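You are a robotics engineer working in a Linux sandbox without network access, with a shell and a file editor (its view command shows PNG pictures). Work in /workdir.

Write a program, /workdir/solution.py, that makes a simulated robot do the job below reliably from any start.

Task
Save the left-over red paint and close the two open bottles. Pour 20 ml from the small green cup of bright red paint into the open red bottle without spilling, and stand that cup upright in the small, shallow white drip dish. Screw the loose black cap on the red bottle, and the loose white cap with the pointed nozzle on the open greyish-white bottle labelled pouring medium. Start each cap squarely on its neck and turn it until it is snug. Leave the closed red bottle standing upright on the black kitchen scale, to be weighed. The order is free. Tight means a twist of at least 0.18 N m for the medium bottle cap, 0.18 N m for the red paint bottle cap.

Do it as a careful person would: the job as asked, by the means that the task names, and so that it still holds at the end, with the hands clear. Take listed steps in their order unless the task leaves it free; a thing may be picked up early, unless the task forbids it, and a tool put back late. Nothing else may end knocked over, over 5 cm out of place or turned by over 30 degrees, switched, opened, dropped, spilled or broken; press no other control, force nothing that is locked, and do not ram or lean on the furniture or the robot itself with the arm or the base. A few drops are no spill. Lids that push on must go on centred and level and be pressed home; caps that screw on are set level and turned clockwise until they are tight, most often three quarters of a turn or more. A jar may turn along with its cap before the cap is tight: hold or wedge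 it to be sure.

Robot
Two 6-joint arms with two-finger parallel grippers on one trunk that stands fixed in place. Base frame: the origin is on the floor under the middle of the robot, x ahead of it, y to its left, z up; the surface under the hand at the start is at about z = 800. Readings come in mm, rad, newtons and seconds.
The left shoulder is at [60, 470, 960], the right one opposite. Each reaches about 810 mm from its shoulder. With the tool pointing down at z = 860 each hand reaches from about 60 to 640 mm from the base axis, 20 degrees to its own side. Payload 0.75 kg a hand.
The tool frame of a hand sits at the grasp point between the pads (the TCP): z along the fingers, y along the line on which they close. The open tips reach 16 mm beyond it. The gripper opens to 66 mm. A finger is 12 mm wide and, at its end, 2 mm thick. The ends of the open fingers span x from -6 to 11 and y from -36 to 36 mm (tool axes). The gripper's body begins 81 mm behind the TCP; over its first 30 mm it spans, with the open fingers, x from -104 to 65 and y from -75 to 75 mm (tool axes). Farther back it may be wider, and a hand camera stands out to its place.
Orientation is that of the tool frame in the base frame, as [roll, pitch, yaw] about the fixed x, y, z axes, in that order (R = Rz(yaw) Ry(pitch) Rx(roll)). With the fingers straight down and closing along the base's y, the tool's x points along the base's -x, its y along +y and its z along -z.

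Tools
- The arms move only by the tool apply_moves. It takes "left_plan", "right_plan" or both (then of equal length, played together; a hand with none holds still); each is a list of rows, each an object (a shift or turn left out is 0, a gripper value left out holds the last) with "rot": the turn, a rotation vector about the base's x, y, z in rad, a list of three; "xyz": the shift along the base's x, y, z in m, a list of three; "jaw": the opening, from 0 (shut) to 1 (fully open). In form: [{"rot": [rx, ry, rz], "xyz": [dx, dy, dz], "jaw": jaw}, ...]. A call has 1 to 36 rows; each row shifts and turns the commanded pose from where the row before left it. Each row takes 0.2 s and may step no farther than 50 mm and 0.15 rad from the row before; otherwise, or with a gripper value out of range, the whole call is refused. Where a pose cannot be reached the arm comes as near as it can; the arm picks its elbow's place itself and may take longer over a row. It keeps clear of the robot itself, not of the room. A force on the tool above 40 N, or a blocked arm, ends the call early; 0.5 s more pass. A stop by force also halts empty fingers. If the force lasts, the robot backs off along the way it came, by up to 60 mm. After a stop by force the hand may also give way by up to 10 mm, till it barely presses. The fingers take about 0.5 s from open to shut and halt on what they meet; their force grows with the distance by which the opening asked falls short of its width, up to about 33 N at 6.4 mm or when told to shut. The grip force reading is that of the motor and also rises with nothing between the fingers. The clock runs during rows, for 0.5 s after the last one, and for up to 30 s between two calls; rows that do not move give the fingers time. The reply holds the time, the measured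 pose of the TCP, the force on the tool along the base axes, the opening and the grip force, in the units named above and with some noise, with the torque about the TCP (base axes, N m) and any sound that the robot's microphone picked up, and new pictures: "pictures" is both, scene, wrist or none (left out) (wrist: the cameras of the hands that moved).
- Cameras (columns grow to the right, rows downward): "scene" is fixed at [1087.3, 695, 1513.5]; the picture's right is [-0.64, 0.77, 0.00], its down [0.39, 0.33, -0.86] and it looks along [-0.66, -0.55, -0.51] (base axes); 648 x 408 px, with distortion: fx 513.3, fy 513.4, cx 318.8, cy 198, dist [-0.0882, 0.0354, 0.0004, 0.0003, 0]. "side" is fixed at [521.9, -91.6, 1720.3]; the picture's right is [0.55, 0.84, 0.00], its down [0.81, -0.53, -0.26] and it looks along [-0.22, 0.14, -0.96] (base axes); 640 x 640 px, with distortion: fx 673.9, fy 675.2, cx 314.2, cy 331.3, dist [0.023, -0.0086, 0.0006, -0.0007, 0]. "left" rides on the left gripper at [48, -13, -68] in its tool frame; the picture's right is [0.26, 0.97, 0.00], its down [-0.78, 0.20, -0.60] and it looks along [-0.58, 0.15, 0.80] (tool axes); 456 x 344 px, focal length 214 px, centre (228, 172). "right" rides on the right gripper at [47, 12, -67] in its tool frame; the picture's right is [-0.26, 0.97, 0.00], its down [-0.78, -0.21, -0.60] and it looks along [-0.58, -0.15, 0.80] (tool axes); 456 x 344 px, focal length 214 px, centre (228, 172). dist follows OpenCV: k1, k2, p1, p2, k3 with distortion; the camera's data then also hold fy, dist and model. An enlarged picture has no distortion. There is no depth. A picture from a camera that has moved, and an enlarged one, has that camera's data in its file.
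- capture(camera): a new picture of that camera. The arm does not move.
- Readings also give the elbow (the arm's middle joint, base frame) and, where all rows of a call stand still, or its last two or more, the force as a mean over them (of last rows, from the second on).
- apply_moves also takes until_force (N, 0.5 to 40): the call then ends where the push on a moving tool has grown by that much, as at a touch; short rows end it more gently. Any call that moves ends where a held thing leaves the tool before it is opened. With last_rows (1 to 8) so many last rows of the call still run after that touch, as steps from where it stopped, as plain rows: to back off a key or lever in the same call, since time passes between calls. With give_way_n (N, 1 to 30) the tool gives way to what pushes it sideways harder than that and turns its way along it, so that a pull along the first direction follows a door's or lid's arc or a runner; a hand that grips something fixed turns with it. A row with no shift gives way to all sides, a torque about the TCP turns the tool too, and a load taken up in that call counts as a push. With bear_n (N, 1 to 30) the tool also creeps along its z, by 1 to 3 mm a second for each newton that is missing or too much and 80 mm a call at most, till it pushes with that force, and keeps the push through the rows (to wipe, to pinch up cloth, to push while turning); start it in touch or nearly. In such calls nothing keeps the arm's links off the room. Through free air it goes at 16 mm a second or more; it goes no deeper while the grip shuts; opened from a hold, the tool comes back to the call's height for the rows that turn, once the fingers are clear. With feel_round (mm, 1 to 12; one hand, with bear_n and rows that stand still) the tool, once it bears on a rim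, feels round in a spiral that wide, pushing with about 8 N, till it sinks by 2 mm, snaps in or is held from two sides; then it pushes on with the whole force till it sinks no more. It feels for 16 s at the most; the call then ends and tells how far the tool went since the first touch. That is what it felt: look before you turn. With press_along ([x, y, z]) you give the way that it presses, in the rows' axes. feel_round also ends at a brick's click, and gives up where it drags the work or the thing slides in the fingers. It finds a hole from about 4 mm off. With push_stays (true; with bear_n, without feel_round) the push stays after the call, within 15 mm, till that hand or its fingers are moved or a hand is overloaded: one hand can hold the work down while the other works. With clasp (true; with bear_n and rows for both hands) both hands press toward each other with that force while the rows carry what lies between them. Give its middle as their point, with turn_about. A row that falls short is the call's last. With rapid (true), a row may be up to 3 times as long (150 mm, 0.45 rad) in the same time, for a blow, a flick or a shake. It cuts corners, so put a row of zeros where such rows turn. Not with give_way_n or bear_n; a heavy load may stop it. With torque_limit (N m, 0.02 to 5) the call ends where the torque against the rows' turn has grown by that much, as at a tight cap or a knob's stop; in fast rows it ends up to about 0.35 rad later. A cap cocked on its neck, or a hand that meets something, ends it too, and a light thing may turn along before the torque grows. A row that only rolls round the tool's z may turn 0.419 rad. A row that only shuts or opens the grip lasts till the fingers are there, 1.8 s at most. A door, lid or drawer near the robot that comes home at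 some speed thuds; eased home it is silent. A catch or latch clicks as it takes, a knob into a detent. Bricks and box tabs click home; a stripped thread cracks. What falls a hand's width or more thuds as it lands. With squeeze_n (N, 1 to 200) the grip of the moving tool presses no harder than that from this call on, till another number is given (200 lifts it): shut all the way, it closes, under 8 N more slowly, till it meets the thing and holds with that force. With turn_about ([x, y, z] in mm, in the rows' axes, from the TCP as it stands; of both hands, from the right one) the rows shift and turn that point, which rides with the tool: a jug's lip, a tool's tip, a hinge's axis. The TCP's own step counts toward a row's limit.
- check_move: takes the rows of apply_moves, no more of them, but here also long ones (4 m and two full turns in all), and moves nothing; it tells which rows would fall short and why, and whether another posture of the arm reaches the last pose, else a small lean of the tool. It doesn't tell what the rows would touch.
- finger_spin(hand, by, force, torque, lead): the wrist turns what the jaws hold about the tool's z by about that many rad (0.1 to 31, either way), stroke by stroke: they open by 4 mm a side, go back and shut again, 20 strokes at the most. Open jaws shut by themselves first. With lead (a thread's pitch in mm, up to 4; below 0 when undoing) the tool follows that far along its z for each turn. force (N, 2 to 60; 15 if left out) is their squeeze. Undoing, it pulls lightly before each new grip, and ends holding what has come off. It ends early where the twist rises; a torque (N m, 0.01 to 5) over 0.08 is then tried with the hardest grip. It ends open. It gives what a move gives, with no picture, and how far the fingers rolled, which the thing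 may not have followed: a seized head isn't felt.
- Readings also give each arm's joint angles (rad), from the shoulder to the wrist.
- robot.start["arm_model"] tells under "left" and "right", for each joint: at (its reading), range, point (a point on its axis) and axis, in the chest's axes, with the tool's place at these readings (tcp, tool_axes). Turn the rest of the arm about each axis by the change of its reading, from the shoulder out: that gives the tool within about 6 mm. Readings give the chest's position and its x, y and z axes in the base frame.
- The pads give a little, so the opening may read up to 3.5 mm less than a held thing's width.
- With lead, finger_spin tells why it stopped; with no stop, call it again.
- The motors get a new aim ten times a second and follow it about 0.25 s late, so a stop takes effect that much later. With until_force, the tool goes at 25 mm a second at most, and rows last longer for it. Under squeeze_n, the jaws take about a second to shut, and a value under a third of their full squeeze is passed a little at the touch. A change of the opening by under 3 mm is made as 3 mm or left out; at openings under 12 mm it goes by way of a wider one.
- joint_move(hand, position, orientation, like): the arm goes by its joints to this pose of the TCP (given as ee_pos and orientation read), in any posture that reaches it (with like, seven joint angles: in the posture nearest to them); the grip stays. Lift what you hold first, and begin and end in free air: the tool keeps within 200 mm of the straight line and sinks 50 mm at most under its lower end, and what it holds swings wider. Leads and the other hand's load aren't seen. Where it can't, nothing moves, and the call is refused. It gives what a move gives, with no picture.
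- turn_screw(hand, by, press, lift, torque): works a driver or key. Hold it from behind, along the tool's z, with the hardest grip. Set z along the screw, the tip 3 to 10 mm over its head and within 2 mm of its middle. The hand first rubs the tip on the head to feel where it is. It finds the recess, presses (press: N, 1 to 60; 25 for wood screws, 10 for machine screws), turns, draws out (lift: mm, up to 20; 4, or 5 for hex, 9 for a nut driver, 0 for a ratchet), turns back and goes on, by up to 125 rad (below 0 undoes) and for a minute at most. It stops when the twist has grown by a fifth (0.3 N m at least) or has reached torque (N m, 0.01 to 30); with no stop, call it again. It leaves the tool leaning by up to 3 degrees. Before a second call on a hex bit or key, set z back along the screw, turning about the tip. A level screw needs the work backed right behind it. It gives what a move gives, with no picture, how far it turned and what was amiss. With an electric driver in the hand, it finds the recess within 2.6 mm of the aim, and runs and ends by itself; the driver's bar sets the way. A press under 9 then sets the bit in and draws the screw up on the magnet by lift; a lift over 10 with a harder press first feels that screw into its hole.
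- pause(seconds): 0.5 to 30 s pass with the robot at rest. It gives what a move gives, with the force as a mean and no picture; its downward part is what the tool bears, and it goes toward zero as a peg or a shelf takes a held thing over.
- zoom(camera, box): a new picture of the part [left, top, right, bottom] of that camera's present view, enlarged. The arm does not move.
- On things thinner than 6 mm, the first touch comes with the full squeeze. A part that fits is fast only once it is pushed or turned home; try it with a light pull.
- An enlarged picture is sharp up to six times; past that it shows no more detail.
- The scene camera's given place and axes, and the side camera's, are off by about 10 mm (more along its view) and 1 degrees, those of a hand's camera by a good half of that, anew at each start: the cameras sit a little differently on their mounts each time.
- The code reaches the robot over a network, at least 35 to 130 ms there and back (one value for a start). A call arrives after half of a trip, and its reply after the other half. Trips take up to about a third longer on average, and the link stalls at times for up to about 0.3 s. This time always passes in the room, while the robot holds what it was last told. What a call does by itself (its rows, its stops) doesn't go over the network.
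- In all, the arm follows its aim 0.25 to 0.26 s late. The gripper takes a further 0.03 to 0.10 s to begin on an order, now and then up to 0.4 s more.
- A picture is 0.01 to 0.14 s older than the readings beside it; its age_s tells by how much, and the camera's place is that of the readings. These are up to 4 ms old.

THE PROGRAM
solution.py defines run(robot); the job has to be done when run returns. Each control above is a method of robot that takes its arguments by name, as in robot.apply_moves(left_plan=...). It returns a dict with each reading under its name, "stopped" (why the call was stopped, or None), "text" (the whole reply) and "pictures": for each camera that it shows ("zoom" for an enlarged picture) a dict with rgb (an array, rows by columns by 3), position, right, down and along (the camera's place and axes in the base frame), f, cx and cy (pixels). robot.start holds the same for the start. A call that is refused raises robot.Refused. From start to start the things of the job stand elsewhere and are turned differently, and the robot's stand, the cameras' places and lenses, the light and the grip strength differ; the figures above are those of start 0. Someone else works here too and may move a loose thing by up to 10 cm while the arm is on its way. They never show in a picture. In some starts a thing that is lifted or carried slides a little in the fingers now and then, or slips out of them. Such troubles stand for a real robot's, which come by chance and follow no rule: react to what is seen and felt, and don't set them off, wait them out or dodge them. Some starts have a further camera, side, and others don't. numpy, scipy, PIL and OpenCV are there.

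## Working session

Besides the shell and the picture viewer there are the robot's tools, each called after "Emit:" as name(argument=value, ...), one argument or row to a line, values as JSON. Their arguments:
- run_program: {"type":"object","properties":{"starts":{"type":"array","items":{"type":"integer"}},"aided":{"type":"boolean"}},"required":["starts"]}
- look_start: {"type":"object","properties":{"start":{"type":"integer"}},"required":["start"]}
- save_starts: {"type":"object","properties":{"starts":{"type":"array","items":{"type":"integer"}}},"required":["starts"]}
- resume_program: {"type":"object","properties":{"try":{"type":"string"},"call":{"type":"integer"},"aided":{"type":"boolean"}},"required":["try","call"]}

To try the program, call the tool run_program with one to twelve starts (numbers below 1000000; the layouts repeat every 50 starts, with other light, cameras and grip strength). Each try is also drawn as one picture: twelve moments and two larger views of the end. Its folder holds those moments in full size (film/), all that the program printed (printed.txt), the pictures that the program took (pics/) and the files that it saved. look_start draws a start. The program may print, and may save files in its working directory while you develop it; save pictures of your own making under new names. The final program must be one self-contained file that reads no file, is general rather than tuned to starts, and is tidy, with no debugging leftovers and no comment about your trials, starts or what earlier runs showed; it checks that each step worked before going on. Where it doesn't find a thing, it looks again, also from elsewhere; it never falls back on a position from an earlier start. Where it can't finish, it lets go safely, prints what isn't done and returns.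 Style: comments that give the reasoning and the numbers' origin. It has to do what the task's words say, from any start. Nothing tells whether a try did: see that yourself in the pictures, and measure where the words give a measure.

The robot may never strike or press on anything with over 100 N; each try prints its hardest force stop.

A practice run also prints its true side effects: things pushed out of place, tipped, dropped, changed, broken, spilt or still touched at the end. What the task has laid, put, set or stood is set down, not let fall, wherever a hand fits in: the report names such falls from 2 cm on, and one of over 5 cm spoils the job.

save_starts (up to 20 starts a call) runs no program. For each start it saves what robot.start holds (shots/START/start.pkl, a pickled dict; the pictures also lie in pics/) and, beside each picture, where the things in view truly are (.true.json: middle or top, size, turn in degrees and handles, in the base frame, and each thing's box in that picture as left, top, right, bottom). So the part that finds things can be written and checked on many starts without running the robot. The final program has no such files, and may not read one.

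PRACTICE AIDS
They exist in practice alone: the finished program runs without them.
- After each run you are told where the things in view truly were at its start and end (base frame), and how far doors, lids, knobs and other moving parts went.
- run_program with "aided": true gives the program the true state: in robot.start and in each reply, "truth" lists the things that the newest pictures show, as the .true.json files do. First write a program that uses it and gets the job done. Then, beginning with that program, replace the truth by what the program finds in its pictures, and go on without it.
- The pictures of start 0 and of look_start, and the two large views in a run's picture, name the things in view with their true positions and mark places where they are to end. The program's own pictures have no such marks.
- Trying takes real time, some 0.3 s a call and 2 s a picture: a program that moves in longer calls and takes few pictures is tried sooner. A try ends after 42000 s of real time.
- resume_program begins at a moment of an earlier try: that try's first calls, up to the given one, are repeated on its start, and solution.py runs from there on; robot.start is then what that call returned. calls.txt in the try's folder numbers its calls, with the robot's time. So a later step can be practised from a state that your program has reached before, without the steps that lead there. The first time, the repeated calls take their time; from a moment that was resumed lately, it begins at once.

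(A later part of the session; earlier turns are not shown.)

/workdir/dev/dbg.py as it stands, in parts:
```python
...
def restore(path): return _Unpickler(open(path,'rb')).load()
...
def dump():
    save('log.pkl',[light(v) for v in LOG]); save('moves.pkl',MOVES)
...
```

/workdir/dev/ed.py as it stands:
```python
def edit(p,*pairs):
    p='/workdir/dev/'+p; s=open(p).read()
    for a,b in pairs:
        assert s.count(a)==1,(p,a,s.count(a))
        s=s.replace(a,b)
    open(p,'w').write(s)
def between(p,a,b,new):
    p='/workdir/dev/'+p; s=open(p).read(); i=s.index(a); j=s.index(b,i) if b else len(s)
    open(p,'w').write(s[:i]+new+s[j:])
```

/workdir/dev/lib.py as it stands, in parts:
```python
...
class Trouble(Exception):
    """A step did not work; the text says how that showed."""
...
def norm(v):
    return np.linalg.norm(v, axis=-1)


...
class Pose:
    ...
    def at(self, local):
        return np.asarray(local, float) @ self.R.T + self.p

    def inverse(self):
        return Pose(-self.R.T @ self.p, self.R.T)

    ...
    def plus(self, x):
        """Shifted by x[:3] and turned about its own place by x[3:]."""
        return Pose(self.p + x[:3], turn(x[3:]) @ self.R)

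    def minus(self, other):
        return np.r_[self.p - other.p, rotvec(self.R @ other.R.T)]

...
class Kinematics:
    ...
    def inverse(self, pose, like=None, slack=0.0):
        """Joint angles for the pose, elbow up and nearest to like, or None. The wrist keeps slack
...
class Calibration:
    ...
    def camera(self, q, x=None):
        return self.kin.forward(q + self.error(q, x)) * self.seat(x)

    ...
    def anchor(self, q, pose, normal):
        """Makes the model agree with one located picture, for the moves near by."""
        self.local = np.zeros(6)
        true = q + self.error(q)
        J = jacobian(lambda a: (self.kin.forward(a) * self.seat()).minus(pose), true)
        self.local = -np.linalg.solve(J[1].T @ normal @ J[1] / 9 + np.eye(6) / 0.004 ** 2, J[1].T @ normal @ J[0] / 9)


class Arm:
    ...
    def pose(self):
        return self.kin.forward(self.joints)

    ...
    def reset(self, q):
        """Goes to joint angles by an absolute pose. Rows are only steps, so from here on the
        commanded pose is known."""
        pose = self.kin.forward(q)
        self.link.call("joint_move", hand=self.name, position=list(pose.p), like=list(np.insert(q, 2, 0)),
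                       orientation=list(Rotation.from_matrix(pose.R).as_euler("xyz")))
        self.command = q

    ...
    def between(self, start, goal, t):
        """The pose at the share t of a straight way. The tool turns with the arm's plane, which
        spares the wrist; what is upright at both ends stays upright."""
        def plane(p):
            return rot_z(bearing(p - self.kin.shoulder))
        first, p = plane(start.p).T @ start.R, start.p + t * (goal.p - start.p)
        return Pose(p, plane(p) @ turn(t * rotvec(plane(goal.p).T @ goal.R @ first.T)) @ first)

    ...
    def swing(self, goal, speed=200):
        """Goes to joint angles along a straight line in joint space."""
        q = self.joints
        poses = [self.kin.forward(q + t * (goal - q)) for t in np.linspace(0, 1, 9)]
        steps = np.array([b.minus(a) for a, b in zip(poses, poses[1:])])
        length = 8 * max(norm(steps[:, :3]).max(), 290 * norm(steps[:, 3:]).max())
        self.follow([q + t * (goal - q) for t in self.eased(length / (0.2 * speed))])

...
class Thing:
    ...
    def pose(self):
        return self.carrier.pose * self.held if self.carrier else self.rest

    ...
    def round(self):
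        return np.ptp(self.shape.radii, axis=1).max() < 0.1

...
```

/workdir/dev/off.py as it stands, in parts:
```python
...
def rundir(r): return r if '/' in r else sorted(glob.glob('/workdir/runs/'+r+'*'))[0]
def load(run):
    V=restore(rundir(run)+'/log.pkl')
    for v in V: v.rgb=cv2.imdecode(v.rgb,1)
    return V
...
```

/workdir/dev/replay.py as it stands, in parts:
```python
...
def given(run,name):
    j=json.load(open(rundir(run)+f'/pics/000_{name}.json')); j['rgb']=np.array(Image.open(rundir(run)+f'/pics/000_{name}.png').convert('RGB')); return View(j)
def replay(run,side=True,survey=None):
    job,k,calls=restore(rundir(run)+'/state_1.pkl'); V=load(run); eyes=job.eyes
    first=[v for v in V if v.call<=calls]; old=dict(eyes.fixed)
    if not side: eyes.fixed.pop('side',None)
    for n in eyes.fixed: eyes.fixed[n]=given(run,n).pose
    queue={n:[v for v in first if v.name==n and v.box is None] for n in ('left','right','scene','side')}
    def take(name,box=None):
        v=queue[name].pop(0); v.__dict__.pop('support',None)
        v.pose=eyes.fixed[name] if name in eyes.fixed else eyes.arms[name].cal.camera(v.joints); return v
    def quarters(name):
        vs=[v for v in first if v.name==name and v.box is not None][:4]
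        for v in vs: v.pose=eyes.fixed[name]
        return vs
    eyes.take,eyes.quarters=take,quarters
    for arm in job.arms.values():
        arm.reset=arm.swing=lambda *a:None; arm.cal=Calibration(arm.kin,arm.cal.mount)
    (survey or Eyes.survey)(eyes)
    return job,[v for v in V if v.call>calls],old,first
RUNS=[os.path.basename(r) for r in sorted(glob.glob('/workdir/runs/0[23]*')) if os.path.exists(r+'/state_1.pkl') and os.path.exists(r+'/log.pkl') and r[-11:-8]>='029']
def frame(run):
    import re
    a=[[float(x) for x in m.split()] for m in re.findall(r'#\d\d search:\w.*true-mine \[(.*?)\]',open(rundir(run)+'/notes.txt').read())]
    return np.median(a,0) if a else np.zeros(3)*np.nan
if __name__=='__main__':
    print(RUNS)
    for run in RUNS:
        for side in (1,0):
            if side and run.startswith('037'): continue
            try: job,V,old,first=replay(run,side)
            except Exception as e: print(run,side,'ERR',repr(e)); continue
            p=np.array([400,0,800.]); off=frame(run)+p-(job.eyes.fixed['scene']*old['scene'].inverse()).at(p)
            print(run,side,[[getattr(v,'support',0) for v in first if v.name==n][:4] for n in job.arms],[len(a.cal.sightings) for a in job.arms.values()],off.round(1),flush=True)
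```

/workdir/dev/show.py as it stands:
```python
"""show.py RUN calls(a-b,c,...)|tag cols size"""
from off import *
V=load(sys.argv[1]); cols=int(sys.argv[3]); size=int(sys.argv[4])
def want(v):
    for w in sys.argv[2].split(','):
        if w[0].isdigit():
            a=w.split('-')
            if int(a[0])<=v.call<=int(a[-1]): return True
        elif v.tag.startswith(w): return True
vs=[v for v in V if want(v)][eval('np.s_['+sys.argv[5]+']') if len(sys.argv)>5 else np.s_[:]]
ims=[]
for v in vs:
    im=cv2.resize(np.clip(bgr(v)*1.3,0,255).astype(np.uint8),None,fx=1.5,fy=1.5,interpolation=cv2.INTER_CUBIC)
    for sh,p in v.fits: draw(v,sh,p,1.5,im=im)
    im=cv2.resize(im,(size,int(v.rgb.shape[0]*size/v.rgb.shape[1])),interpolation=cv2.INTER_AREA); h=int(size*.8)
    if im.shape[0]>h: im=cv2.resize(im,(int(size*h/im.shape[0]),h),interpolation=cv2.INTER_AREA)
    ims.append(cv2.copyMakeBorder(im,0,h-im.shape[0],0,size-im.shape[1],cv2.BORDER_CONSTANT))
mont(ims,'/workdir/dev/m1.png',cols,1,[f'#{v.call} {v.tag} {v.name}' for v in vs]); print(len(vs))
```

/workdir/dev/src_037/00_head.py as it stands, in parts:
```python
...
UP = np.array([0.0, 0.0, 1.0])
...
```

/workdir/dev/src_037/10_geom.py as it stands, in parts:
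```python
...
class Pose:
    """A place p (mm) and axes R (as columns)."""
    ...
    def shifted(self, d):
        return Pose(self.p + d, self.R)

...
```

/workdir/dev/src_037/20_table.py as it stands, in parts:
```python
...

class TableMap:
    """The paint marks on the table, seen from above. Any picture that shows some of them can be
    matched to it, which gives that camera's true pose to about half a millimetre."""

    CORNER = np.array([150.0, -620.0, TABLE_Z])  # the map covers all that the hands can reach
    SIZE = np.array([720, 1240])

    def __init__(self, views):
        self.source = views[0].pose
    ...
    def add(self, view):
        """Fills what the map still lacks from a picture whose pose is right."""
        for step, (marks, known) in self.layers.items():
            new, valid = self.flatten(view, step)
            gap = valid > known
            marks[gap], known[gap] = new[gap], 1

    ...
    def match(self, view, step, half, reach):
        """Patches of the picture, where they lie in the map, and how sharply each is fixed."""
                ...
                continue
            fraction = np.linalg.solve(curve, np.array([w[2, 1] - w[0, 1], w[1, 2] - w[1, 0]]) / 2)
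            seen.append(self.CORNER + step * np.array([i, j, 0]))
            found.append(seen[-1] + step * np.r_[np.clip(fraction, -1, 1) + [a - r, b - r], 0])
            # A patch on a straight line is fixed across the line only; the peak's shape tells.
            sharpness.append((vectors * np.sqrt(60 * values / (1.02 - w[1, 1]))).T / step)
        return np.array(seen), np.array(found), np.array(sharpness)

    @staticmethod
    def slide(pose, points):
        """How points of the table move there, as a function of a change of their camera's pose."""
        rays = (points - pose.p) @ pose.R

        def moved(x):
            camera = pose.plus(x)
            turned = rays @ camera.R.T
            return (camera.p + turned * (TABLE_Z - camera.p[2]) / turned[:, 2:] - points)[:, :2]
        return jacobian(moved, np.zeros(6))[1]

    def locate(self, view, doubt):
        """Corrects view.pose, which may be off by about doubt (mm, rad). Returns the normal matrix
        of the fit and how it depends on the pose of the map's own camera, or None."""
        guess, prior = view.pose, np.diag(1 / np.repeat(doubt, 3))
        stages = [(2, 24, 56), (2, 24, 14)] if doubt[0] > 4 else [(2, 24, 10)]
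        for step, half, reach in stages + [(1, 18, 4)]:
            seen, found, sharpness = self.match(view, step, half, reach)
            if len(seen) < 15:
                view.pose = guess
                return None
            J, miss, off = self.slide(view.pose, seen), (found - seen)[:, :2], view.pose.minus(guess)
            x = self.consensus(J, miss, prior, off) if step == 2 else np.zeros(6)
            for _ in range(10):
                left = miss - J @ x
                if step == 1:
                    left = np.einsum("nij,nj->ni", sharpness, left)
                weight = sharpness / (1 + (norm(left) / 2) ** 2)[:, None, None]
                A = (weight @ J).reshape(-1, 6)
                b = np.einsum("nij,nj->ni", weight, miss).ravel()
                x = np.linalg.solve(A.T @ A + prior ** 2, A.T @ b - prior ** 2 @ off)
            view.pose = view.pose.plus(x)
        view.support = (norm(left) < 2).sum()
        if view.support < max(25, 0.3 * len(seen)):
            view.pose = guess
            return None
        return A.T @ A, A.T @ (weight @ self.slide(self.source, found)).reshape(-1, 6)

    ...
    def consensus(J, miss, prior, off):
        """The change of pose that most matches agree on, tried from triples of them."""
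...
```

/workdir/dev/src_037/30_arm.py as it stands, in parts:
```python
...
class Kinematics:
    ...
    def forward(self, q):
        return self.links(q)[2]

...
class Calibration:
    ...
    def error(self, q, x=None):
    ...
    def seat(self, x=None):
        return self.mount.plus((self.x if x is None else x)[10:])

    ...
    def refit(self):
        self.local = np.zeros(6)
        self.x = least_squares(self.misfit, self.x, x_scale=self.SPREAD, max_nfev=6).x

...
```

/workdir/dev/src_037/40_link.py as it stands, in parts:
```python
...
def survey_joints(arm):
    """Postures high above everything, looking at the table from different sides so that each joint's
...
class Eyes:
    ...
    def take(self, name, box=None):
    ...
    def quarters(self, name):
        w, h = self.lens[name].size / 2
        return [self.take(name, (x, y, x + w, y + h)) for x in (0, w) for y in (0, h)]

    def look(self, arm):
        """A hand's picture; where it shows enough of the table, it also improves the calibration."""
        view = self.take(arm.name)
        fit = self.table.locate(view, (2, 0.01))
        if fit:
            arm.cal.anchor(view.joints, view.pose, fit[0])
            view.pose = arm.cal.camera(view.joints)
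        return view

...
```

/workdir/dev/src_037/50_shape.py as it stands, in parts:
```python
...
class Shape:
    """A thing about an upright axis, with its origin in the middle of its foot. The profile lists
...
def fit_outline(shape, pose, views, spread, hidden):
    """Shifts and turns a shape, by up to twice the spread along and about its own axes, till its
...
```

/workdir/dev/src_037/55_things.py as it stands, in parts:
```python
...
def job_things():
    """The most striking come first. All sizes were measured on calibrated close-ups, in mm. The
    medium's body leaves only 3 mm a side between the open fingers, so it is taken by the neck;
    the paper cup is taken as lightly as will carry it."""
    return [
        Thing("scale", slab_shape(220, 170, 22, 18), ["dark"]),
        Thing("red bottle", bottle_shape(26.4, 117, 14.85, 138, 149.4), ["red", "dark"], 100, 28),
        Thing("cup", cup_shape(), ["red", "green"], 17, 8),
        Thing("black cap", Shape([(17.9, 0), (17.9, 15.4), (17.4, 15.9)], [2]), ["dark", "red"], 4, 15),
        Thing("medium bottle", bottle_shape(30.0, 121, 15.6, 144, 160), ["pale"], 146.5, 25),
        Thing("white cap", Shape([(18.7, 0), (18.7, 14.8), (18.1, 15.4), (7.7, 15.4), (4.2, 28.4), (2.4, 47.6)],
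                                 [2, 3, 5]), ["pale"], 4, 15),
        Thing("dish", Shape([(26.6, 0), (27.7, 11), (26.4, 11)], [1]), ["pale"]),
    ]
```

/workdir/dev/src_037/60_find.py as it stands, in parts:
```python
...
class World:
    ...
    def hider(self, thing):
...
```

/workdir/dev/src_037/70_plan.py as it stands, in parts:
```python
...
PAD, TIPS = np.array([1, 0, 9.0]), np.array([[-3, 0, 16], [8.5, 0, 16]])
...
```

```bash
cd /workdir/dev; cat > e15.py <<'E'
from ed import *
between('src/20_table.py','    def locate(self, view, doubt):','    @staticmethod\n    def consensus','''    def locate(self, view, search):
        """Corrects view.pose by a ROUGH or a FINE search. Returns a Fit, or None if it doesn't match."""
        doubt, stages = search
        guess, prior = view.pose, np.diag(1 / np.repeat(doubt, 3))
        for step, half, reach in stages:
            seen, found, sharpness = self.match(view, step, half, reach)
            if len(seen) < 15:
                view.pose = guess
                return None
            J, miss, off = self.slide(view.pose, seen), (found - seen)[:, :2], view.pose.minus(guess)
            x = self.consensus(J, miss, prior, off) if step == 2 else np.zeros(6)
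            for _ in range(10):
                left = miss - J @ x
                if step == 1:
                    left = np.einsum("nij,nj->ni", sharpness, left)
                weight = sharpness / (1 + (norm(left) / 2) ** 2)[:, None, None]
                A = (weight @ J).reshape(-1, 6)
                b = np.einsum("nij,nj->ni", weight, miss).ravel()
                x = np.linalg.solve(A.T @ A + prior ** 2, A.T @ b - prior ** 2 @ off)
            view.pose = view.pose.plus(x)
        view.support = (norm(left) < 2 * step).sum()
        if view.support < max(25, 0.3 * len(seen)):
            view.pose = guess
            return None
        B = (weight @ self.slide(self.source, found)).reshape(-1, 6)
        lean = np.linalg.lstsq(A, B, rcond=None)[0]
        return Fit(A.T @ A, lean, np.linalg.qr(np.c_[B - A @ lean, b - A @ x], mode="r"))

''')
edit('src/20_table.py',('class TableMap:','''# How far a camera's pose may be off (mm, rad), and the stages of the search for it: the map's step,
# half the width of a patch, and how far that is shifted (mm).
ROUGH = (12, 0.05), [(2, 24, 56), (2, 24, 14)]
FINE = (2, 0.01), [(2, 24, 10), (1, 18, 4)]
# The normal matrix of a located pose; and, for a change of the map's own camera, how that pose
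# follows it and what misfit is left (a matrix for that change with a 1 appended).
Fit = namedtuple("Fit", "normal lean warp")


class TableMap:'''))
between('src/40_link.py','    def look(self, arm):',None,'''    def locate(self, view):
        return self.table.locate(view, FINE) or self.table.locate(view, ROUGH) and self.table.locate(view, FINE)

    def look(self, arm):
        """A hand's picture; where it shows enough of the table, it also improves the calibration."""
        view = self.take(arm.name)
        fit = self.locate(view)
        if fit:
            arm.cal.anchor(view.joints, view.pose, fit.normal)
        view.pose = arm.cal.camera(view.joints)
        return view

    def overview(self):
        return [view for name in self.fixed for view in self.quarters(name)]

    def survey(self):
        """Maps the table from a fixed camera, then finds that camera's true pose and both arms'
        errors together, from hand pictures in different postures."""
        source, views = next(iter(self.fixed)), []
        for arm in self.arms.values():
            arm.reset(arm.parking)
        tiles = self.quarters(source)
        for name, arm in self.arms.items():
            for q in survey_joints(arm):
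                arm.swing(q)
                views.append(self.take(name))
            arm.swing(arm.parking)
        self.table = TableMap(tiles)
        for search in (ROUGH, FINE):
            self.fixed[source] = self.adjust(views, search, self.lens[source].pose)
            for tile in tiles:
                tile.pose = self.fixed[source]
            self.table = TableMap(tiles)
        for view in views:
            view.pose = self.arms[view.name].cal.camera(view.joints)
            self.table.add(view)
        for name in list(self.fixed)[1:]:
            view = self.take(name)
            if self.table.locate(view, ROUGH) and self.table.locate(view, FINE):
                self.fixed[name] = view.pose
                tiles += self.quarters(name)
            else:
                del self.fixed[name]
        self.ready = True
        return tiles + views

    def adjust(self, views, search, given):
        """Calibrates both arms from their pictures, and returns the pose of the map's camera that
        fits these and its given pose best."""
        (left, right), fits = (arm.cal for arm in self.arms.values()), {}
        for name, arm in self.arms.items():
            arm.cal.sightings, fits[arm.cal] = [], []
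            for view in (view for view in views if view.name == name):
                view.pose = arm.cal.camera(view.joints)
                fit = self.table.locate(view, search)
                if fit:
                    arm.cal.add(view.joints, view.pose, fit.normal)
                    fits[arm.cal].append(fit)
            if len(fits[arm.cal]) < 2:
                raise Trouble(f"the {name} hand's camera doesn't recognise the table")
        off, spread = self.table.source.minus(given), np.repeat([12, 0.017], 3)  # as stated for the fixed cameras

        def misfit(x):
            shift = x[32:]
            return np.concatenate([left.misfit(x[:16], [fit.lean @ shift for fit in fits[left]]),
                                   right.misfit(x[16:32], [fit.lean @ shift for fit in fits[right]]),
                                   *[fit.warp @ np.r_[shift, 1] / 3 for fit in fits[left] + fits[right]],
                                   (off + shift) / spread])
        x = least_squares(misfit, np.r_[left.x, right.x, np.zeros(6)],
                          x_scale=np.r_[left.SPREAD, right.SPREAD, spread], max_nfev=20).x
        left.x, right.x = x[:16], x[16:32]
        for cal in fits:
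            cal.sightings = [(q, pose.plus(fit.lean @ x[32:]), w) for (q, pose, w), fit in zip(cal.sightings, fits[cal])]
        return self.table.source.plus(x[32:])
''')
E
python3 e15.py; cat src/*.py > lib.py
python3 - <<'E'
from ed import *
edit('replay.py',("    for n in eyes.fixed: eyes.fixed[n]=given(run,n).pose","    for n in eyes.fixed: eyes.fixed[n]=eyes.lens[n].pose=given(run,n).pose"))
between('replay.py',"if __name__=='__main__':",None,'''if __name__=='__main__':
    os.makedirs('/tmp/rep',exist_ok=True)
    class _P(pickle.Pickler):
        def persistent_id(self,o):
            if isinstance(o,type) and getattr(lib,o.__name__,None) is o and o.__name__ not in ('Rotation','product'): return 'class '+o.__name__
    for run in RUNS[int(sys.argv[1])::2]:
        for side in (1,0):
            if side and run.startswith('037'): continue
            try: job,V,old,first=replay(run,side)
            except Trouble as e: print(run,side,'ERR',repr(e)); continue
            p=np.array([400,0,800.]); off=frame(run)+p-(job.eyes.fixed['scene']*old['scene'].inverse()).at(p)
            print(run,side,[[int(getattr(v,'support',0)) for v in first if v.name==n][:4] for n in job.arms],[len(a.cal.sightings) for a in job.arms.values()],off.round(1),flush=True)
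            cals={n:a.cal for n,a in job.arms.items()}
            with open(f'/tmp/rep/{run}_{side}.pkl','wb') as f: _P(f).dump((job.eyes.table,cals))
''')
E
export OMP_NUM_THREADS=1 OPENBLAS_NUM_THREADS=1; (python3 replay.py 0 > /tmp/r0.txt 2>&1 &) ; timeout 560 python3 replay.py 1 > /tmp/r1.txt 2>&1; sort /tmp/r0.txt /tmp/r1.txt
```

```text
029_start60 0 [[238, 187, 256, 369], [305, 169, 295, 318]] [4, 4] [3.1 0.5 1.4]
029_start60 1 [[268, 210, 283, 348], [257, 166, 232, 302]] [4, 4] [ 2.1 -0.3  0.3]
029_start61 0 [[225, 204, 263, 321], [293, 225, 307, 284]] [4, 4] [2.4 1.6 1.1]
029_start61 1 [[301, 230, 287, 318], [237, 243, 257, 320]] [4, 4] [2.5 1.8 0.8]
029_start63 0 [[239, 176, 227, 331], [269, 163, 243, 215]] [4, 4] [3.5 5.7 0.9]
029_start63 1 [[266, 235, 215, 448], [355, 241, 266, 290]] [4, 4] [3.2 6.3 1.6]
029_start64 0 [[157, 182, 221, 279], [302, 182, 202, 248]] [4, 4] [-3.8 10.5  1. ]
029_start64 1 [[263, 186, 273, 306], [303, 233, 197, 277]] [4, 4] [-4.4 12.2  1.7]
029_start65 0 [[226, 195, 257, 377], [287, 184, 303, 251]] [4, 4] [ 4.8 -0.8  0.4]
029_start65 1 [[266, 222, 216, 384], [321, 221, 234, 316]] [4, 4] [3.8 0.1 1.7]
033_start66 0 [[160, 130, 200, 173], [114, 128, 190, 194]] [4, 4] [ 1.9 -1.2 -1.7]
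033_start66 1 [[218, 243, 234, 314], [230, 258, 246, 279]] [4, 4] [-0.6  3.7  1. ]
033_start67 0 [[267, 242, 295, 311], [338, 219, 321, 283]] [4, 4] [12.2 -4.8  1.6]
033_start67 1 [[203, 230, 320, 332], [302, 205, 300, 280]] [4, 4] [12.2 -5.5  1.5]
033_start68 0 [[242, 196, 252, 340], [290, 189, 258, 269]] [4, 4] [ 1.3 -0.6  3.3]
033_start68 1 [[246, 219, 288, 391], [316, 220, 285, 320]] [4, 4] [-0.4 -0.5  2. ]
033_start69 0 [[228, 161, 256, 182], [127, 164, 126, 193]] [4, 4] [ 6.5 -3.9  2.1]
033_start69 1 [[274, 254, 322, 360], [311, 227, 261, 334]] [4, 4] [ 7.  -2.4  0.7]
033_start70 0 [[241, 150, 227, 389], [337, 192, 337, 300]] [4, 4] [1.9 2.3 0.4]
033_start70 1 [[265, 192, 244, 425], [356, 257, 288, 341]] [4, 4] [2.3 1.4 0.7]
033_start71 0 [[172, 160, 168, 240], [237, 142, 199, 188]] [4, 4] [ 4.4 -2.7  1.6]
033_start71 1 [[243, 212, 270, 280], [163, 194, 174, 263]] [4, 4] [ 4.3 -4.   0.6]
033_start72 0 [[218, 180, 219, 324], [291, 176, 257, 261]] [4, 4] [ 2.5 -2.   1.3]
033_start72 1 [[209, 253, 231, 343], [225, 200, 238, 328]] [4, 4] [ 1.8 -2.6  1.2]
033_start73 0 [[214, 223, 284, 342], [330, 177, 283, 262]] [4, 4] [-0.6  2.7  2.3]
033_start73 1 [[234, 245, 307, 343], [242, 200, 198, 309]] [4, 4] [-1.5  3.6  1.2]
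036_start66 0 [[161, 118, 190, 165], [115, 132, 195, 200]] [4, 4] [ 2.3 -1.  -1.5]
036_start66 1 [[199, 242, 250, 320], [241, 260, 235, 292]] [4, 4] [-0.   3.4  0.7]
036_start70 0 [[259, 150, 234, 396], [346, 183, 328, 286]] [4, 4] [1.9 2.3 0.5]
036_start70 1 [[261, 195, 246, 429], [364, 254, 292, 326]] [4, 4] [1.5 1.5 0.3]
036_start72 0 [[221, 190, 227, 345], [318, 173, 267, 234]] [4, 4] [ 3.1 -2.4  1.3]
036_start72 1 [[205, 249, 207, 343], [222, 205, 225, 316]] [4, 4] [ 2.6 -2.9  0.9]
036_start74 0 [[207, 186, 215, 265], [276, 153, 204, 251]] [4, 4] [-1.7 -1.6  0.4]
036_start74 1 [[292, 240, 305, 349], [309, 200, 255, 384]] [4, 4] [-1.3 -2.   0.8]
036_start75 0 [[194, 170, 245, 301], [370, 168, 321, 273]] [4, 4] [-0.1 -2.   4.1]
036_start75 1 [[256, 201, 296, 332], [286, 205, 297, 322]] [4, 4] [-1.1 -3.3  1. ]
036_start76 1 [[240, 208, 250, 352], [264, 196, 221, 293]] [4, 4] [ 6.  -0.7  0.1]
037_start77 0 [[264, 189, 252, 285], [281, 140, 250, 264]] [4, 4] [16.2  0.2  9.5]
037_start79 0 [[241, 230, 217, 442], [337, 175, 288, 260]] [4, 4] [3.  4.8 2.5]
```

```bash
cd /workdir/dev; sleep 45; cat > t25.py <<'E'
"""consistency of the cameras after a replayed survey"""
from replay import *
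import re
def truth(run):
    T={}
    for n,p,d in re.findall(r'#\d\d search:([a-z ]+) True \[(.*?)\] true-mine \[(.*?)\]',open(rundir(run)+'/notes.txt').read()):
        T.setdefault(n,np.array(p.split(),float)+np.array(d.split(),float))
    return T
def judge(job,first,run):
    W=job.world; out=[]; res=[]
    names=['red bottle','cup','black cap','white cap','dish']
    groups={c:[v for v in first if (v.name==c or c=='hand' and v.name in job.arms) and (v.box is not None or c=='hand')] for c in ['hand',*job.eyes.fixed]}
    allv=sum(groups.values(),[])
    for n in names:
        t=W.things[n]
        for _ in range(2): t.pose=fit_outline(t.shape,t.pose,allv,[3,3,0,0,0,0 if t.round else .1],W.hider(t))[0]
    sc=np.mean([fit_outline(W.things[n].shape,W.things[n].pose,allv,[.3,.3,0,0,0,0],W.hider(W.things[n]))[1] for n in names])
    t=W.things['red bottle']; mouth=Shape([(14.85,0),(14.85,8),(13.35,8)],[1,2])
    for c,vs in groups.items():
        p=t.pose.shifted(UP*141.4); q=fit_outline(mouth,p,vs,[2,2,0,0,0,0],W.hider(t))[0]
        out.append((q.p-p.p)[:2])
    d=[norm(o-out[0]) for o in out[1:]]
    return sc,d
if __name__=='__main__':
    import importlib
    R=[r for r in RUNS if not r.startswith(('036_start66','036_start70','036_start72'))]
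    for run in R[int(sys.argv[1])::2]:
        for side in eval(sys.argv[2]):
            if side and run.startswith('037'): continue
            if len(sys.argv)>3:
                job,k,calls=restore(rundir(run)+'/state_1.pkl'); first=[v for v in load(run) if v.call<=calls]
            else:
                try: job,V,old,first=replay(run,side)
                except Trouble as e: print(run,side,'ERR',e); continue
            sc,d=judge(job,first,run)
            print(run,side,'score %.3f'%sc,np.round(d,1),[sum(int(getattr(v,'support',0)) for v in first if v.name==n) for n in job.arms],flush=True)
E
export OMP_NUM_THREADS=1 OPENBLAS_NUM_THREADS=1; (python3 t25.py 0 [1] old > /tmp/r0.txt 2>&1 &) ; timeout 500 python3 t25.py 1 [1] old > /tmp/r1.txt 2>&1; sleep 8; sort /tmp/r0.txt /tmp/r1.txt | tee /tmp/old.txt
```

```text
                                                   ^^^^^^^^^^
                                                   ^^^^^^^^^^
                              ~~~~~~~~~~~^^^^^^^^^^^^^^^^^^^^^^^^^^^^^^^^^^^^^^^^^^^^^^^^^^^^^^^^^^^^^^^^^
                              ~~~~~~~~~~~^^^^^^^^^^^^^^^^^^^^^^^^^^^^^^^^^^^^^^^^^^^^^^^^^^^^^^^^^^^^^^^^^
            ~~~~~~^^^^^^^^^^^^^^
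            ~~~~~~^^^^^^^^^^^^^^
         ~~~~~^^^^^^^^^^^^^^^
         ~~~~~^^^^^^^^^^^^^^^
    for _ in range(2): t.pose=fit_outline(t.shape,t.pose,allv,[3,3,0,0,0,0 if t.round else .1],W.hider(t))[0]
    for _ in range(2): t.pose=fit_outline(t.shape,t.pose,allv,[3,3,0,0,0,0 if t.round else .1],W.hider(t))[0]
    for body in view.postures + self.others(thing, self.scale):
    for body in view.postures + self.others(thing, self.scale):
    keep = ~hidden(placed, view)
    keep = ~hidden(placed, view)
    sc,d=judge(job,first,run)
    sc,d=judge(job,first,run)
  File "/workdir/dev/lib.py", line 1103, in hidden
  File "/workdir/dev/lib.py", line 1103, in hidden
  File "/workdir/dev/lib.py", line 903, in fit_outline
  File "/workdir/dev/lib.py", line 903, in fit_outline
  File "/workdir/dev/t25.py", line 16, in judge
  File "/workdir/dev/t25.py", line 16, in judge
  File "/workdir/dev/t25.py", line 35, in <module>
  File "/workdir/dev/t25.py", line 35, in <module>
AttributeError: 'World' object has no attribute 'scale'
AttributeError: 'World' object has no attribute 'scale'
Traceback (most recent call last):
Traceback (most recent call last):
```

```bash
cd /workdir/dev; sed -i "s/    W=job.world; out=\[\]; res=\[\]/    W=World(job.eyes); out=[]\n    for n,t in W.things.items(): t.rest=job.world.things[n].rest/" t25.py
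export OMP_NUM_THREADS=1 OPENBLAS_NUM_THREADS=1; (python3 t25.py 0 [1] old > /tmp/r0.txt 2>&1 &) ; timeout 500 python3 t25.py 1 [1] old > /tmp/r1.txt 2>&1; sleep 8; sort /tmp/r0.txt /tmp/r1.txt | tee /tmp/old.txt
```

```text
029_start60 1 score 0.571 [1.3 1.8] [1223, 1129]
029_start61 1 score 0.587 [0.4 2.1] [1214, 1280]
029_start63 1 score 0.576 [0.5 2.3] [1324, 1280]
029_start64 1 score 0.544 [0.1 0.8] [1123, 1222]
029_start65 1 score 0.571 [0.9 1.1] [1177, 1243]
033_start66 1 score 0.555 [3.9 1.7] [1150, 1172]
033_start67 1 score 0.584 [0.4 2.5] [1175, 1195]
033_start68 1 score 0.593 [0.9 0.5] [1225, 1212]
033_start69 1 score 0.585 [0.5 0.1] [1278, 1210]
033_start70 1 score 0.580 [1.8 0.8] [1188, 1368]
033_start71 1 score 0.560 [2.1 2.4] [1080, 1008]
033_start72 1 score 0.479 [0.3 0.3] [1597, 1292]
033_start73 1 score 0.585 [0.7 0.9] [1149, 1080]
036_start74 1 score 0.576 [0.2 0.9] [1275, 1240]
036_start75 1 score 0.573 [0.9 1.9] [1164, 1293]
036_start76 1 score 0.574 [0.8 2.3] [1137, 1132]
```

```bash
cd /workdir/dev; python3 - <<'E'
from ed import *
edit('src/20_table.py',("""FINE = (2, 0.01), [(2, 24, 10), (1, 18, 4)]
""","""WIDE = (12, 0.05), [(2, 24, 56), (2, 24, 14), (1, 18, 4)]
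NARROW = (2, 0.01), [(2, 24, 10), (1, 18, 4)]
"""),("by a ROUGH or a FINE search","by one of the searches above"))
edit('src/40_link.py',("""    def locate(self, view):
        return self.table.locate(view, FINE) or self.table.locate(view, ROUGH) and self.table.locate(view, FINE)

""",""),("fit = self.locate(view)","fit = self.table.locate(view, NARROW) or self.table.locate(view, WIDE)"),
("(ROUGH, FINE)","(ROUGH, WIDE)"),("if self.table.locate(view, ROUGH) and self.table.locate(view, FINE):","if self.table.locate(view, WIDE):"))
E
cat src/*.py > lib.py
export OMP_NUM_THREADS=1 OPENBLAS_NUM_THREADS=1; (python3 t25.py 0 [1,0] > /tmp/r0.txt 2>&1 &) ; timeout 900 python3 t25.py 1 [1,0] > /tmp/r1.txt 2>&1; sleep 30; sort /tmp/r0.txt /tmp/r1.txt | tee /tmp/new1.txt
```

```text
029_start60 0 score 0.573 [1.4] [1064, 1087]
029_start60 1 score 0.571 [1.9 1.9] [1108, 961]
029_start61 0 score 0.584 [2.8] [1011, 1111]
029_start61 1 score 0.580 [0.4 2.6] [1137, 1056]
029_start63 0 score 0.553 [1.5] [976, 898]
029_start63 1 score 0.561 [1.3 0.6] [1168, 1154]
029_start64 0 score 0.541 [0.9] [841, 933]
029_start64 1 score 0.536 [0.8 1.7] [1029, 1014]
029_start65 0 score 0.573 [1.7] [1051, 1033]
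029_start65 1 score 0.564 [1.8 2.2] [1086, 1094]
033_start66 0 score 0.558 [1.] [661, 622]
033_start66 1 score 0.550 [3.7 1.7] [1010, 1013]
033_start67 0 score 0.586 [0.7] [1119, 1163]
033_start67 1 score 0.582 [1.9 1.9] [1092, 1085]
033_start68 0 score 0.579 [1.1] [1026, 1006]
033_start68 1 score 0.585 [0.5 0.6] [1143, 1139]
033_start69 0 score 0.587 [0.7] [826, 610]
033_start69 1 score 0.580 [0.6 0.8] [1200, 1129]
033_start70 0 score 0.584 [0.9] [1009, 1168]
033_start70 1 score 0.579 [1.5 0.4] [1124, 1244]
033_start71 0 score 0.571 [1.7] [733, 762]
033_start71 1 score 0.553 [2.  1.5] [1012, 791]
033_start72 0 score 0.472 [0.5] [1379, 1059]
033_start72 1 score 0.476 [0.3 0.4] [1468, 1065]
033_start73 0 score 0.565 [2.1] [1058, 1056]
033_start73 1 score 0.568 [1.1 2.1] [1131, 952]
036_start74 0 score 0.572 [0.9] [874, 889]
036_start74 1 score 0.573 [0.5 1.3] [1182, 1151]
036_start75 0 score 0.558 [4.1] [907, 1129]
036_start75 1 score 0.563 [1. 3.] [1080, 1110]
036_start76 0 score 0.576 [2.8] [884, 925]
036_start76 1 score 0.563 [0.5 2.7] [1044, 968]
037_start77 0 score 0.557 [1.3] [990, 941]
037_start78 0 score 0.547 [1.7] [709, 571]
037_start79 0 score 0.451 [1.2] [1600, 1061]
037_start80 0 score 0.573 [1.] [901, 1055]
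```

```bash
cd /workdir/dev; python3 - <<'E'
from ed import *
edit('src/40_link.py',("""        for view in views:
            view.pose = self.arms[view.name].cal.camera(view.joints)
            self.table.add(view)
""","""        for view in views:
            view.pose = self.arms[view.name].cal.camera(view.joints)
            if self.table.locate(view, NARROW):
                self.table.add(view)
"""))
edit('t25.py',("            sc,d=judge(job,first,run)\n","""            sc,d=judge(job,first,run)
            if len(sys.argv)==3:
                class _P(pickle.Pickler):
                    def persistent_id(self,o):
                        if isinstance(o,type) and getattr(lib,o.__name__,None) is o and o.__name__ not in ('Rotation','product'): return 'class '+o.__name__
                with open(f'/tmp/rep/{run}_{side}.pkl','wb') as f: _P(f).dump((job.eyes.table,{n:a.cal for n,a in job.arms.items()}))
"""))
E
cat src/*.py > lib.py; rm /tmp/rep/*
export OMP_NUM_THREADS=1 OPENBLAS_NUM_THREADS=1; (python3 t25.py 0 [1,0] > /tmp/r0.txt 2>&1 &) ; timeout 1200 python3 t25.py 1 [1,0] > /tmp/r1.txt 2>&1; sleep 30; sort /tmp/r0.txt /tmp/r1.txt | tee /tmp/new2.txt
```

```text
Still running in the background as job /tmp/bash_jobs.1000/b5dd7482879b (pid 15980).
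```

```bash
cd /workdir/dev; cat /tmp/new2.txt; cat > t26.py <<'E'
"""prediction error of later looks: anchor only against learning from every look"""
from replay import *
import copy
out={}
for f in sorted(glob.glob('/tmp/rep/*.pkl'))[int(sys.argv[1])::2]:
    run,side=os.path.basename(f)[:-6],int(f[-5])
    table,cals=restore(f); job,k,calls=restore(rundir(run)+'/state_1.pkl')
    looks=[]
    for v in load(run):
        if v.name in cals and v.box is None and v.call>calls:
            cal=cals[v.name]; v.pose=cal.camera(v.joints)
            fit=table.locate(v,NARROW); kind='narrow'
            if not fit: fit=table.locate(v,WIDE); kind='wide'
            looks.append((v.call,v.name,v.joints,v.pose,fit,kind,getattr(v,'support',0)))
    out[run,side]=looks
    print(run,side,len(looks),sum(bool(l[4]) for l in looks),sum(bool(l[4]) and l[5]=='wide' for l in looks),flush=True)
    pickle.dump([(c,n,q,(p.p,p.R),f and f.normal,k,s) for c,n,q,p,f,k,s in looks],open(f'/tmp/rep/{run}_{side}.looks','wb'))
E
export OMP_NUM_THREADS=1 OPENBLAS_NUM_THREADS=1; (python3 t26.py 0 > /tmp/r0.txt 2>&1 &) ; timeout 1200 python3 t26.py 1 > /tmp/r1.txt 2>&1; sleep 20; sort /tmp/r0.txt /tmp/r1.txt
```

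```text
029_start60 0 score 0.573 [2.2] [1087, 1144]
029_start60 1 score 0.571 [1.2 1.4] [1143, 1071]
029_start61 0 score 0.586 [2.7] [1050, 1172]
029_start61 1 score 0.583 [0.1 2.1] [1136, 1227]
029_start63 0 score 0.574 [1.7] [1035, 1052]
029_start63 1 score 0.572 [0.4 1.3] [1191, 1207]
029_start64 0 score 0.543 [1.8] [895, 1034]
029_start64 1 score 0.542 [0.7 1.8] [1068, 1152]
029_start65 0 score 0.578 [2.7] [1168, 1193]
029_start65 1 score 0.571 [1.7 2.1] [1154, 1281]
033_start66 0 score 0.564 [1.5] [795, 918]
033_start66 1 score 0.554 [3.  1.4] [1067, 1141]
033_start67 0 score 0.587 [0.7] [1132, 1179]
033_start67 1 score 0.581 [2.4 0.9] [1114, 1107]
033_start68 0 score 0.589 [0.3] [1088, 1147]
033_start68 1 score 0.589 [0.2 0.5] [1197, 1204]
033_start69 0 score 0.592 [0.1] [955, 859]
033_start69 1 score 0.585 [0.3 0.2] [1229, 1173]
033_start70 0 score 0.583 [0.9] [1055, 1264]
033_start70 1 score 0.582 [1.6 1.1] [1135, 1347]
033_start71 0 score 0.572 [1.8] [845, 904]
033_start71 1 score 0.559 [1.9 1.5] [1031, 984]
033_start72 0 score 0.477 [0.4] [1445, 1157]
033_start72 1 score 0.478 [0.4 0.4] [1531, 1183]
033_start73 0 score 0.584 [0.9] [1086, 1126]
033_start73 1 score 0.585 [0.4 1.3] [1138, 1071]
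036_start74 0 score 0.580 [0.9] [928, 1026]
036_start74 1 score 0.579 [0.1 1.5] [1195, 1171]
036_start75 0 score 0.562 [2.3] [971, 1187]
036_start75 1 score 0.569 [0.9 1.1] [1080, 1209]
036_start76 0 score 0.576 [2.2] [1004, 1080]
036_start76 1 score 0.572 [0.3 2.7] [1105, 1086]
037_start77 0 score 0.564 [1.6] [1056, 1023]
037_start78 0 score 0.565 [1.8] [830, 951]
037_start79 0 score 0.455 [1.1] [1660, 1125]
037_start80 0 score 0.578 [2.3] [952, 1144]
029_start60 0 20 18 0
029_start60 1 20 18 0
029_start61 0 22 20 0
029_start61 1 22 20 0
029_start63 0 24 20 0
029_start63 1 24 20 0
029_start64 0 19 17 0
029_start64 1 19 17 0
029_start65 0 22 19 0
029_start65 1 22 19 0
033_start66 0 38 36 0
033_start66 1 38 36 0
033_start67 0 21 19 0
033_start67 1 21 19 0
033_start68 0 18 16 0
033_start68 1 18 16 0
033_start69 0 29 23 0
033_start69 1 29 25 0
033_start70 0 15 10 0
033_start70 1 15 10 0
033_start71 0 21 18 0
033_start71 1 21 18 0
033_start72 0 19 16 0
033_start72 1 19 16 0
033_start73 0 23 19 0
033_start73 1 23 19 0
036_start74 0 22 19 0
036_start74 1 22 19 0
036_start75 0 23 20 0
036_start75 1 23 20 0
036_start76 0 20 18 0
036_start76 1 20 18 0
037_start77 0 45 35 0
037_start78 0 48 44 0
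037_start79 0 33 29 0
037_start80 0 22 20 0
```

```bash
cd /workdir/dev; cat > t27.py <<'E'
from replay import *
import copy
res={k:[] for k in ('anchor','model','learn','learn+anchor')}
for f in sorted(glob.glob('/tmp/rep/*.looks')):
    _,cals0=restore(f[:-5]+'pkl'); looks=pickle.load(open(f,'rb'))
    for mode in res:
        cals=copy.deepcopy(cals0)
        for c,n,q,(p,R),normal,k,s in looks:
            if normal is None: continue
            cal=cals[n]; pose=Pose(p,R)
            tip=lambda:cal.kin.forward(q+cal.error(q)).at(PAD)
            a=cal.camera(q); 
            if mode.startswith('learn'): cal.add(q,pose,normal); cal.refit()
            if 'anchor' in mode: cal.anchor(q,pose,normal)
            if s>60: res[mode].append((a.at(cal.seat().inverse().at(PAD))-pose.at(cal.seat().inverse().at(PAD))))
for k,v in res.items():
    v=np.array(v); print(k,len(v),np.percentile(norm(v),[50,90,99,100]).round(2),np.abs(v).mean(0).round(2))
E
time python3 t27.py
```

```text
anchor 644 [1.18 2.55 3.65 4.68] [0.76 0.57 0.68]
model 644 [1.07 2.   3.35 4.68] [0.6  0.55 0.61]
learn 644 [0.92 1.85 3.29 4.69] [0.58 0.49 0.52]
learn+anchor 644 [1.13 2.25 3.49 4.93] [0.73 0.53 0.59]
real	2m55.543s
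user	2m53.690s
sys	0m0.248s
```

```bash
cd /workdir; cat runs/037_start78/printed.txt | cut -c1-160; grep -v "settle\|weigh\|jaws\|tip:" runs/037_start78/notes.txt | cut -c1-170 | sed -n '1,75p'
```

```text
['scene', 'right', 'left']
19.5 ml poured
Trying to close the red bottle: the red bottle is not seen standing where it should
Trying to close the red bottle: the red bottle is not seen standing where it should
Trying to close the red bottle: the red bottle is no longer where it was
Trying to close the red bottle: the red bottle is no longer where it was
Trying to close the red bottle: the red bottle is no longer where it was
Not done: close the red bottle; stand the red bottle on the scale; close the medium bottle; put the medium bottle back; see that all is still in place
time 856.0 calls 412 pics 154 cpu 185
   0.0 #0 ===== 0 find the things
  57.0 #24 search:scale True [385. 296. 800.] true-mine [-4.8  4.4  0. ] tilt 0 
  57.0 #24 search:red bottle True [419.  -4. 800.] true-mine [-3.9  5.2 -0.7] tilt 0 
  57.0 #24 search:cup True [391.  90. 800.] true-mine [-5.4  3.7  0.2] tilt 0 cpu 25
  57.0 #24 search:black cap True [363. -95. 800.] true-mine [-3.3  5.1  0. ] tilt 0 
  57.0 #24 search:medium bottle True [ 457. -189.  800.] true-mine [-4.5  6.5  0. ] tilt 0 
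  57.0 #24 search:white cap True [ 373. -206.  800.] true-mine [-3.4  6.1 -0.8] tilt 0 
  57.0 #24 search:dish True [573. 163. 800.] true-mine [-3.6  5.3  0.5] tilt 0 
  57.0 #24 ===== 1 pour 20 ml into the red bottle
  93.4 #28 refresh:left,red bottle False 
  93.4 #30 measure:red bottle,left at [419.1  -3.4 800. ] moved [0.2 0.7 0. ] [0. 0. 0.] deg tilt 0.0 like 0.50 true-mine [-4.1  4.4 -0.7] tilt 0 
 111.9 #41 take:red bottle  
 122.0 #44 carry:left  
 122.0 #46 search:dish False [573. 163. 800.]  
 122.0 #46 refresh:left,scale False 
 122.0 #48 measure_held:red bottle,left at [401.3 295.8 838. ] moved [-0.3 -1.5 -0.2] [-0.7  0.4 -0. ] deg tilt 0.7 like 0.53 true-mine [-5.4  3.4 -0.7] tilt 1 
 137.9 #59 measure_held:red bottle,left at [403.1 294.9 818.9] moved [-1.   1.3  0.4] [ 0.6  0.8 -0. ] deg tilt 0.5 like 0.49 true-mine [-5.8  3.2 -1.6] tilt 0 
 148.0 #63 release:left  
 148.0 #63 put:left,scale  cpu 4
 148.0 #64 measure:red bottle at [404.  294.7 818. ] moved [ 0.9 -0.2  0. ] [0. 0. 0.] deg tilt 0.0 like 0.52 true-mine [-5.   3.3 -0.7] tilt 0 
 161.6 #69 search:medium bottle True [ 451. -165.  800.] true-mine [  1.1 -18.4   0. ] tilt 0 
 161.6 #69 refresh:left,cup True 
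 171.8 #74 refresh:left,cup False 
 171.8 #76 measure:cup,left at [391.2  90.2 800. ] moved [-0.2 -0.1  0. ] [ 0.  0. -4.] deg tilt 0.0 like 0.59 true-mine [-5.2  3.8  0.2] tilt 0 
 188.4 #85 take:cup  cpu 12
 195.2 #87 carry:left  
 195.2 #89 refresh:left,red bottle False 
 203.3 #97 measure:red bottle,left,right at [404.  294.7 818. ] moved [0. 0. 0.] [0. 0. 0.] deg tilt 0.0 like 0.45 true-mine [-5.   3.3 -0.7] tilt 0 
 203.3 #100 measure_held:cup,left,right at [344.6 247.8 952.9] moved [0.1 0.1 0.5] [ 0.1  0.1 -1.2] deg tilt 0.1 like 0.52 true-mine [-6.6  3.2 -0.7] tilt 0 
 272.4 #155 ===== 2 stand the cup in the dish
 281.4 #158 carry:left  
 281.4 #160 refresh:left,dish False 
 281.4 #162 measure_held:cup,left at [571.6 160.9 821.1] moved [ 0.4 -0.8 -0.3] [ 0.9 -0.7  0.9] deg tilt 1.3 like 0.31 true-mine [-6.3  6.6  0.1] tilt 0 
 281.4 #164 measure:dish,left at [573.2 163.3 800. ] moved [0.6 0.6 0. ] [0. 0. 0.] deg tilt 0.0 like 0.45 true-mine [-4.2  4.7  0.5] tilt 0 
 290.9 #170 measure_held:cup,left at [571.5 164.9 804.1] moved [-2.1  1.5  0.5] [-0.4  0.6  0.7] deg tilt 0.6 like 0.45 true-mine [-3.7  4.9  0.1] tilt 1 
 302.3 #174 release:left  
 302.3 #174 put:left,dish  
 302.3 #175 measure:cup at [573.1 165.4 804. ] moved [1.6 0.5 0. ] [0.  0.  0.3] deg tilt 0.0 like 0.52 true-mine [-6.1  3.6  0.2] tilt 0 
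 302.3 #175 ===== 3 close the red bottle
 318.9 #180 refresh:left,red bottle False 
 318.9 #182 measure:red bottle,left at [404.  294.4 818. ] moved [ 0.  -0.3  0. ] [0. 0. 0.] deg tilt 0.0 like 0.57 true-mine [-5.   3.6 -0.7] tilt 0 
 328.8 #186 take:red bottle  
 336.2 #189 carry:left  
 336.2 #191 search:medium bottle False [ 451. -165.  800.]  
 336.2 #191 search:white cap False [ 373. -206.  800.]  
 336.2 #191 refresh:left False 
 336.2 #193 measure_held:red bottle,left at [320.4  13.1 820.2] moved [-0.7  0.1  0.5] [-0.4  0.3  0. ] deg tilt 0.4 like 0.39 true-mine [-3.8  4.6  0.1] tilt 0 
 347.3 #199 measure_held:red bottle,left at [320.8  13.4 800.3] moved [ 0.4 -0.2 -0.5] [-0.1 -0.   0. ] deg tilt 0.2 like 0.42 true-mine [-3.9  5.3 -0. ] tilt 1 
 359.2 #203 release:left  
 359.2 #203 put:left  cpu 5
 359.2 #204 measure:red bottle TROUBLE the red bottle is not seen standing where it should
 359.2 #208 search:red bottle False [321.  13. 800.]  
 415.6 #228 search:medium bottle True [ 456. -189.  800.] true-mine [-4.3  6.4  0. ] tilt 0 
 415.6 #228 ===== 3 close the red bottle
 434.8 #233 search:medium bottle False [ 456. -189.  800.]  
 434.8 #233 search:white cap False [ 373. -206.  800.]  
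 434.8 #233 refresh:left,red bottle False 
 434.8 #235 measure:red bottle,left at [321.1  13.2 800. ] moved [ 0.3 -0.2  0. ] [0. 0. 0.] deg tilt 0.0 like 0.42 true-mine [-4.1  5.8 -0.7] tilt 0 
 457.3 #248 search:medium bottle True [ 449. -165.  800.] true-mine [  3.2 -17.8   0. ] tilt 0 
 457.3 #248 refresh:right,black cap True 
 468.4 #253 refresh:right,black cap False 
 468.4 #255 measure:black cap,right at [363.4 -95.7 800. ] moved [ 0.1 -0.6  0. ] [0. 0. 0.] deg tilt 0.0 like 0.52 true-mine [-3.4  5.7  0. ] tilt 0 
 487.3 #266 take:black cap  
 510.3 #271 carry:right  
 510.3 #274 measure_held:black cap,right at [304.1  -1.2 974. ] moved [-0.6  0.8  1.5] [-0.2 -0.3 -0. ] deg tilt 1.3 like 0.39 true-mine [-4.9  4.2 -1.9] tilt 1 
 510.3 #276 measure:red bottle,right at [323.5  10.6 799.4] moved [ 0.3  1.2 -0.5] [0.4 0.3 0. ] deg tilt 0.4 like 0.46 true-mine [-4.3  5.9  0.9] tilt 0 
 530.3 #286   bear right [6] {} moved [ 0.6 -0.1 -0.2] z 969.5 rolled -0.00 T [0.19, -0.43, -0.07] None
 534.0 #287   bear right [6] {'feel_round': 4} moved [ 0.3 -0.6 -8.2] z 961.2 rolled -0.00 T [-0.33, 0.18, -0.01]  hand): it sank and bears again, or is held fr
 541.9 #288   bear right [5.  2.5] {'torque_limit': 0.3} moved [ 0.7  1.  -2.5] z 958.7 rolled 2.49 T [0.11, -0.8, 0.0] None
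 551.2 #290   bear right [5.   2.92] {'torque_limit': 0.3} moved [-0.4 -1.5 -2.7] z 956.0 rolled 2.92 T [-0.32, 0.34, 0.11] None
 568.0 #296   bear right [5.  3.5] {'torque_limit': 0.3} moved [-0.2  0.3 -0.8] z 954.4 rolled 0.79 T [-0.81, 0.18, 0.03]  hand): the torque grew by the amount asked; t
 578.0 #303   bear right [5.  1.8] {'torque_limit': 0.3} moved [-0.3  0.7 -0.1] z 956.1 rolled 0.02 T [-0.24, 0.06, -0.08] hand): the torque grew by the amount asked; th
 590.1 #307 release:right  
 603.1 #312 release:left  
 603.1 #313 measure:red bottle TROUBLE the red bottle is not seen standing where it should
```

```bash
cd /workdir; grep -v "settle\|weigh\|jaws\|tip:" runs/037_start78/notes.txt | cut -c1-170 | sed -n '76,110p'; python3 dev/show.py 037_start78 68-69,204,247-248,313 3 620
```

```text
 603.1 #317 search:red bottle False [324.  11. 800.]  
 659.6 #337 search:medium bottle True [ 456. -190.  800.] true-mine [-4.1  6.5  0. ] tilt 0 
 659.6 #337 ===== 3 close the red bottle
 675.0 #342 search:scale False [385. 296. 800.]  
 675.0 #342 search:red bottle False [324.  11. 800.]  
 675.0 #342 refresh:right,red bottle TROUBLE the red bottle is no longer where it was
 689.7 #350 search:red bottle False [324.  11. 800.]  
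 746.5 #370 ===== 3 close the red bottle
 759.8 #375 search:scale True [385. 311. 800.] true-mine [ -4.6 -10.9   0. ] tilt 0 
 759.8 #375 search:red bottle False [324.  11. 800.]  
 759.8 #375 refresh:right,red bottle TROUBLE the red bottle is no longer where it was
 772.6 #383 search:red bottle False [324.  11. 800.]  
 830.0 #403 ===== 3 close the red bottle
 843.1 #408 search:scale True [384. 313. 800.] true-mine [ -4.5 -12.8   0. ] tilt 0 
 843.1 #408 search:red bottle False [324.  11. 800.]  
 843.1 #408 refresh:right,red bottle TROUBLE the red bottle is no longer where it was
6
```

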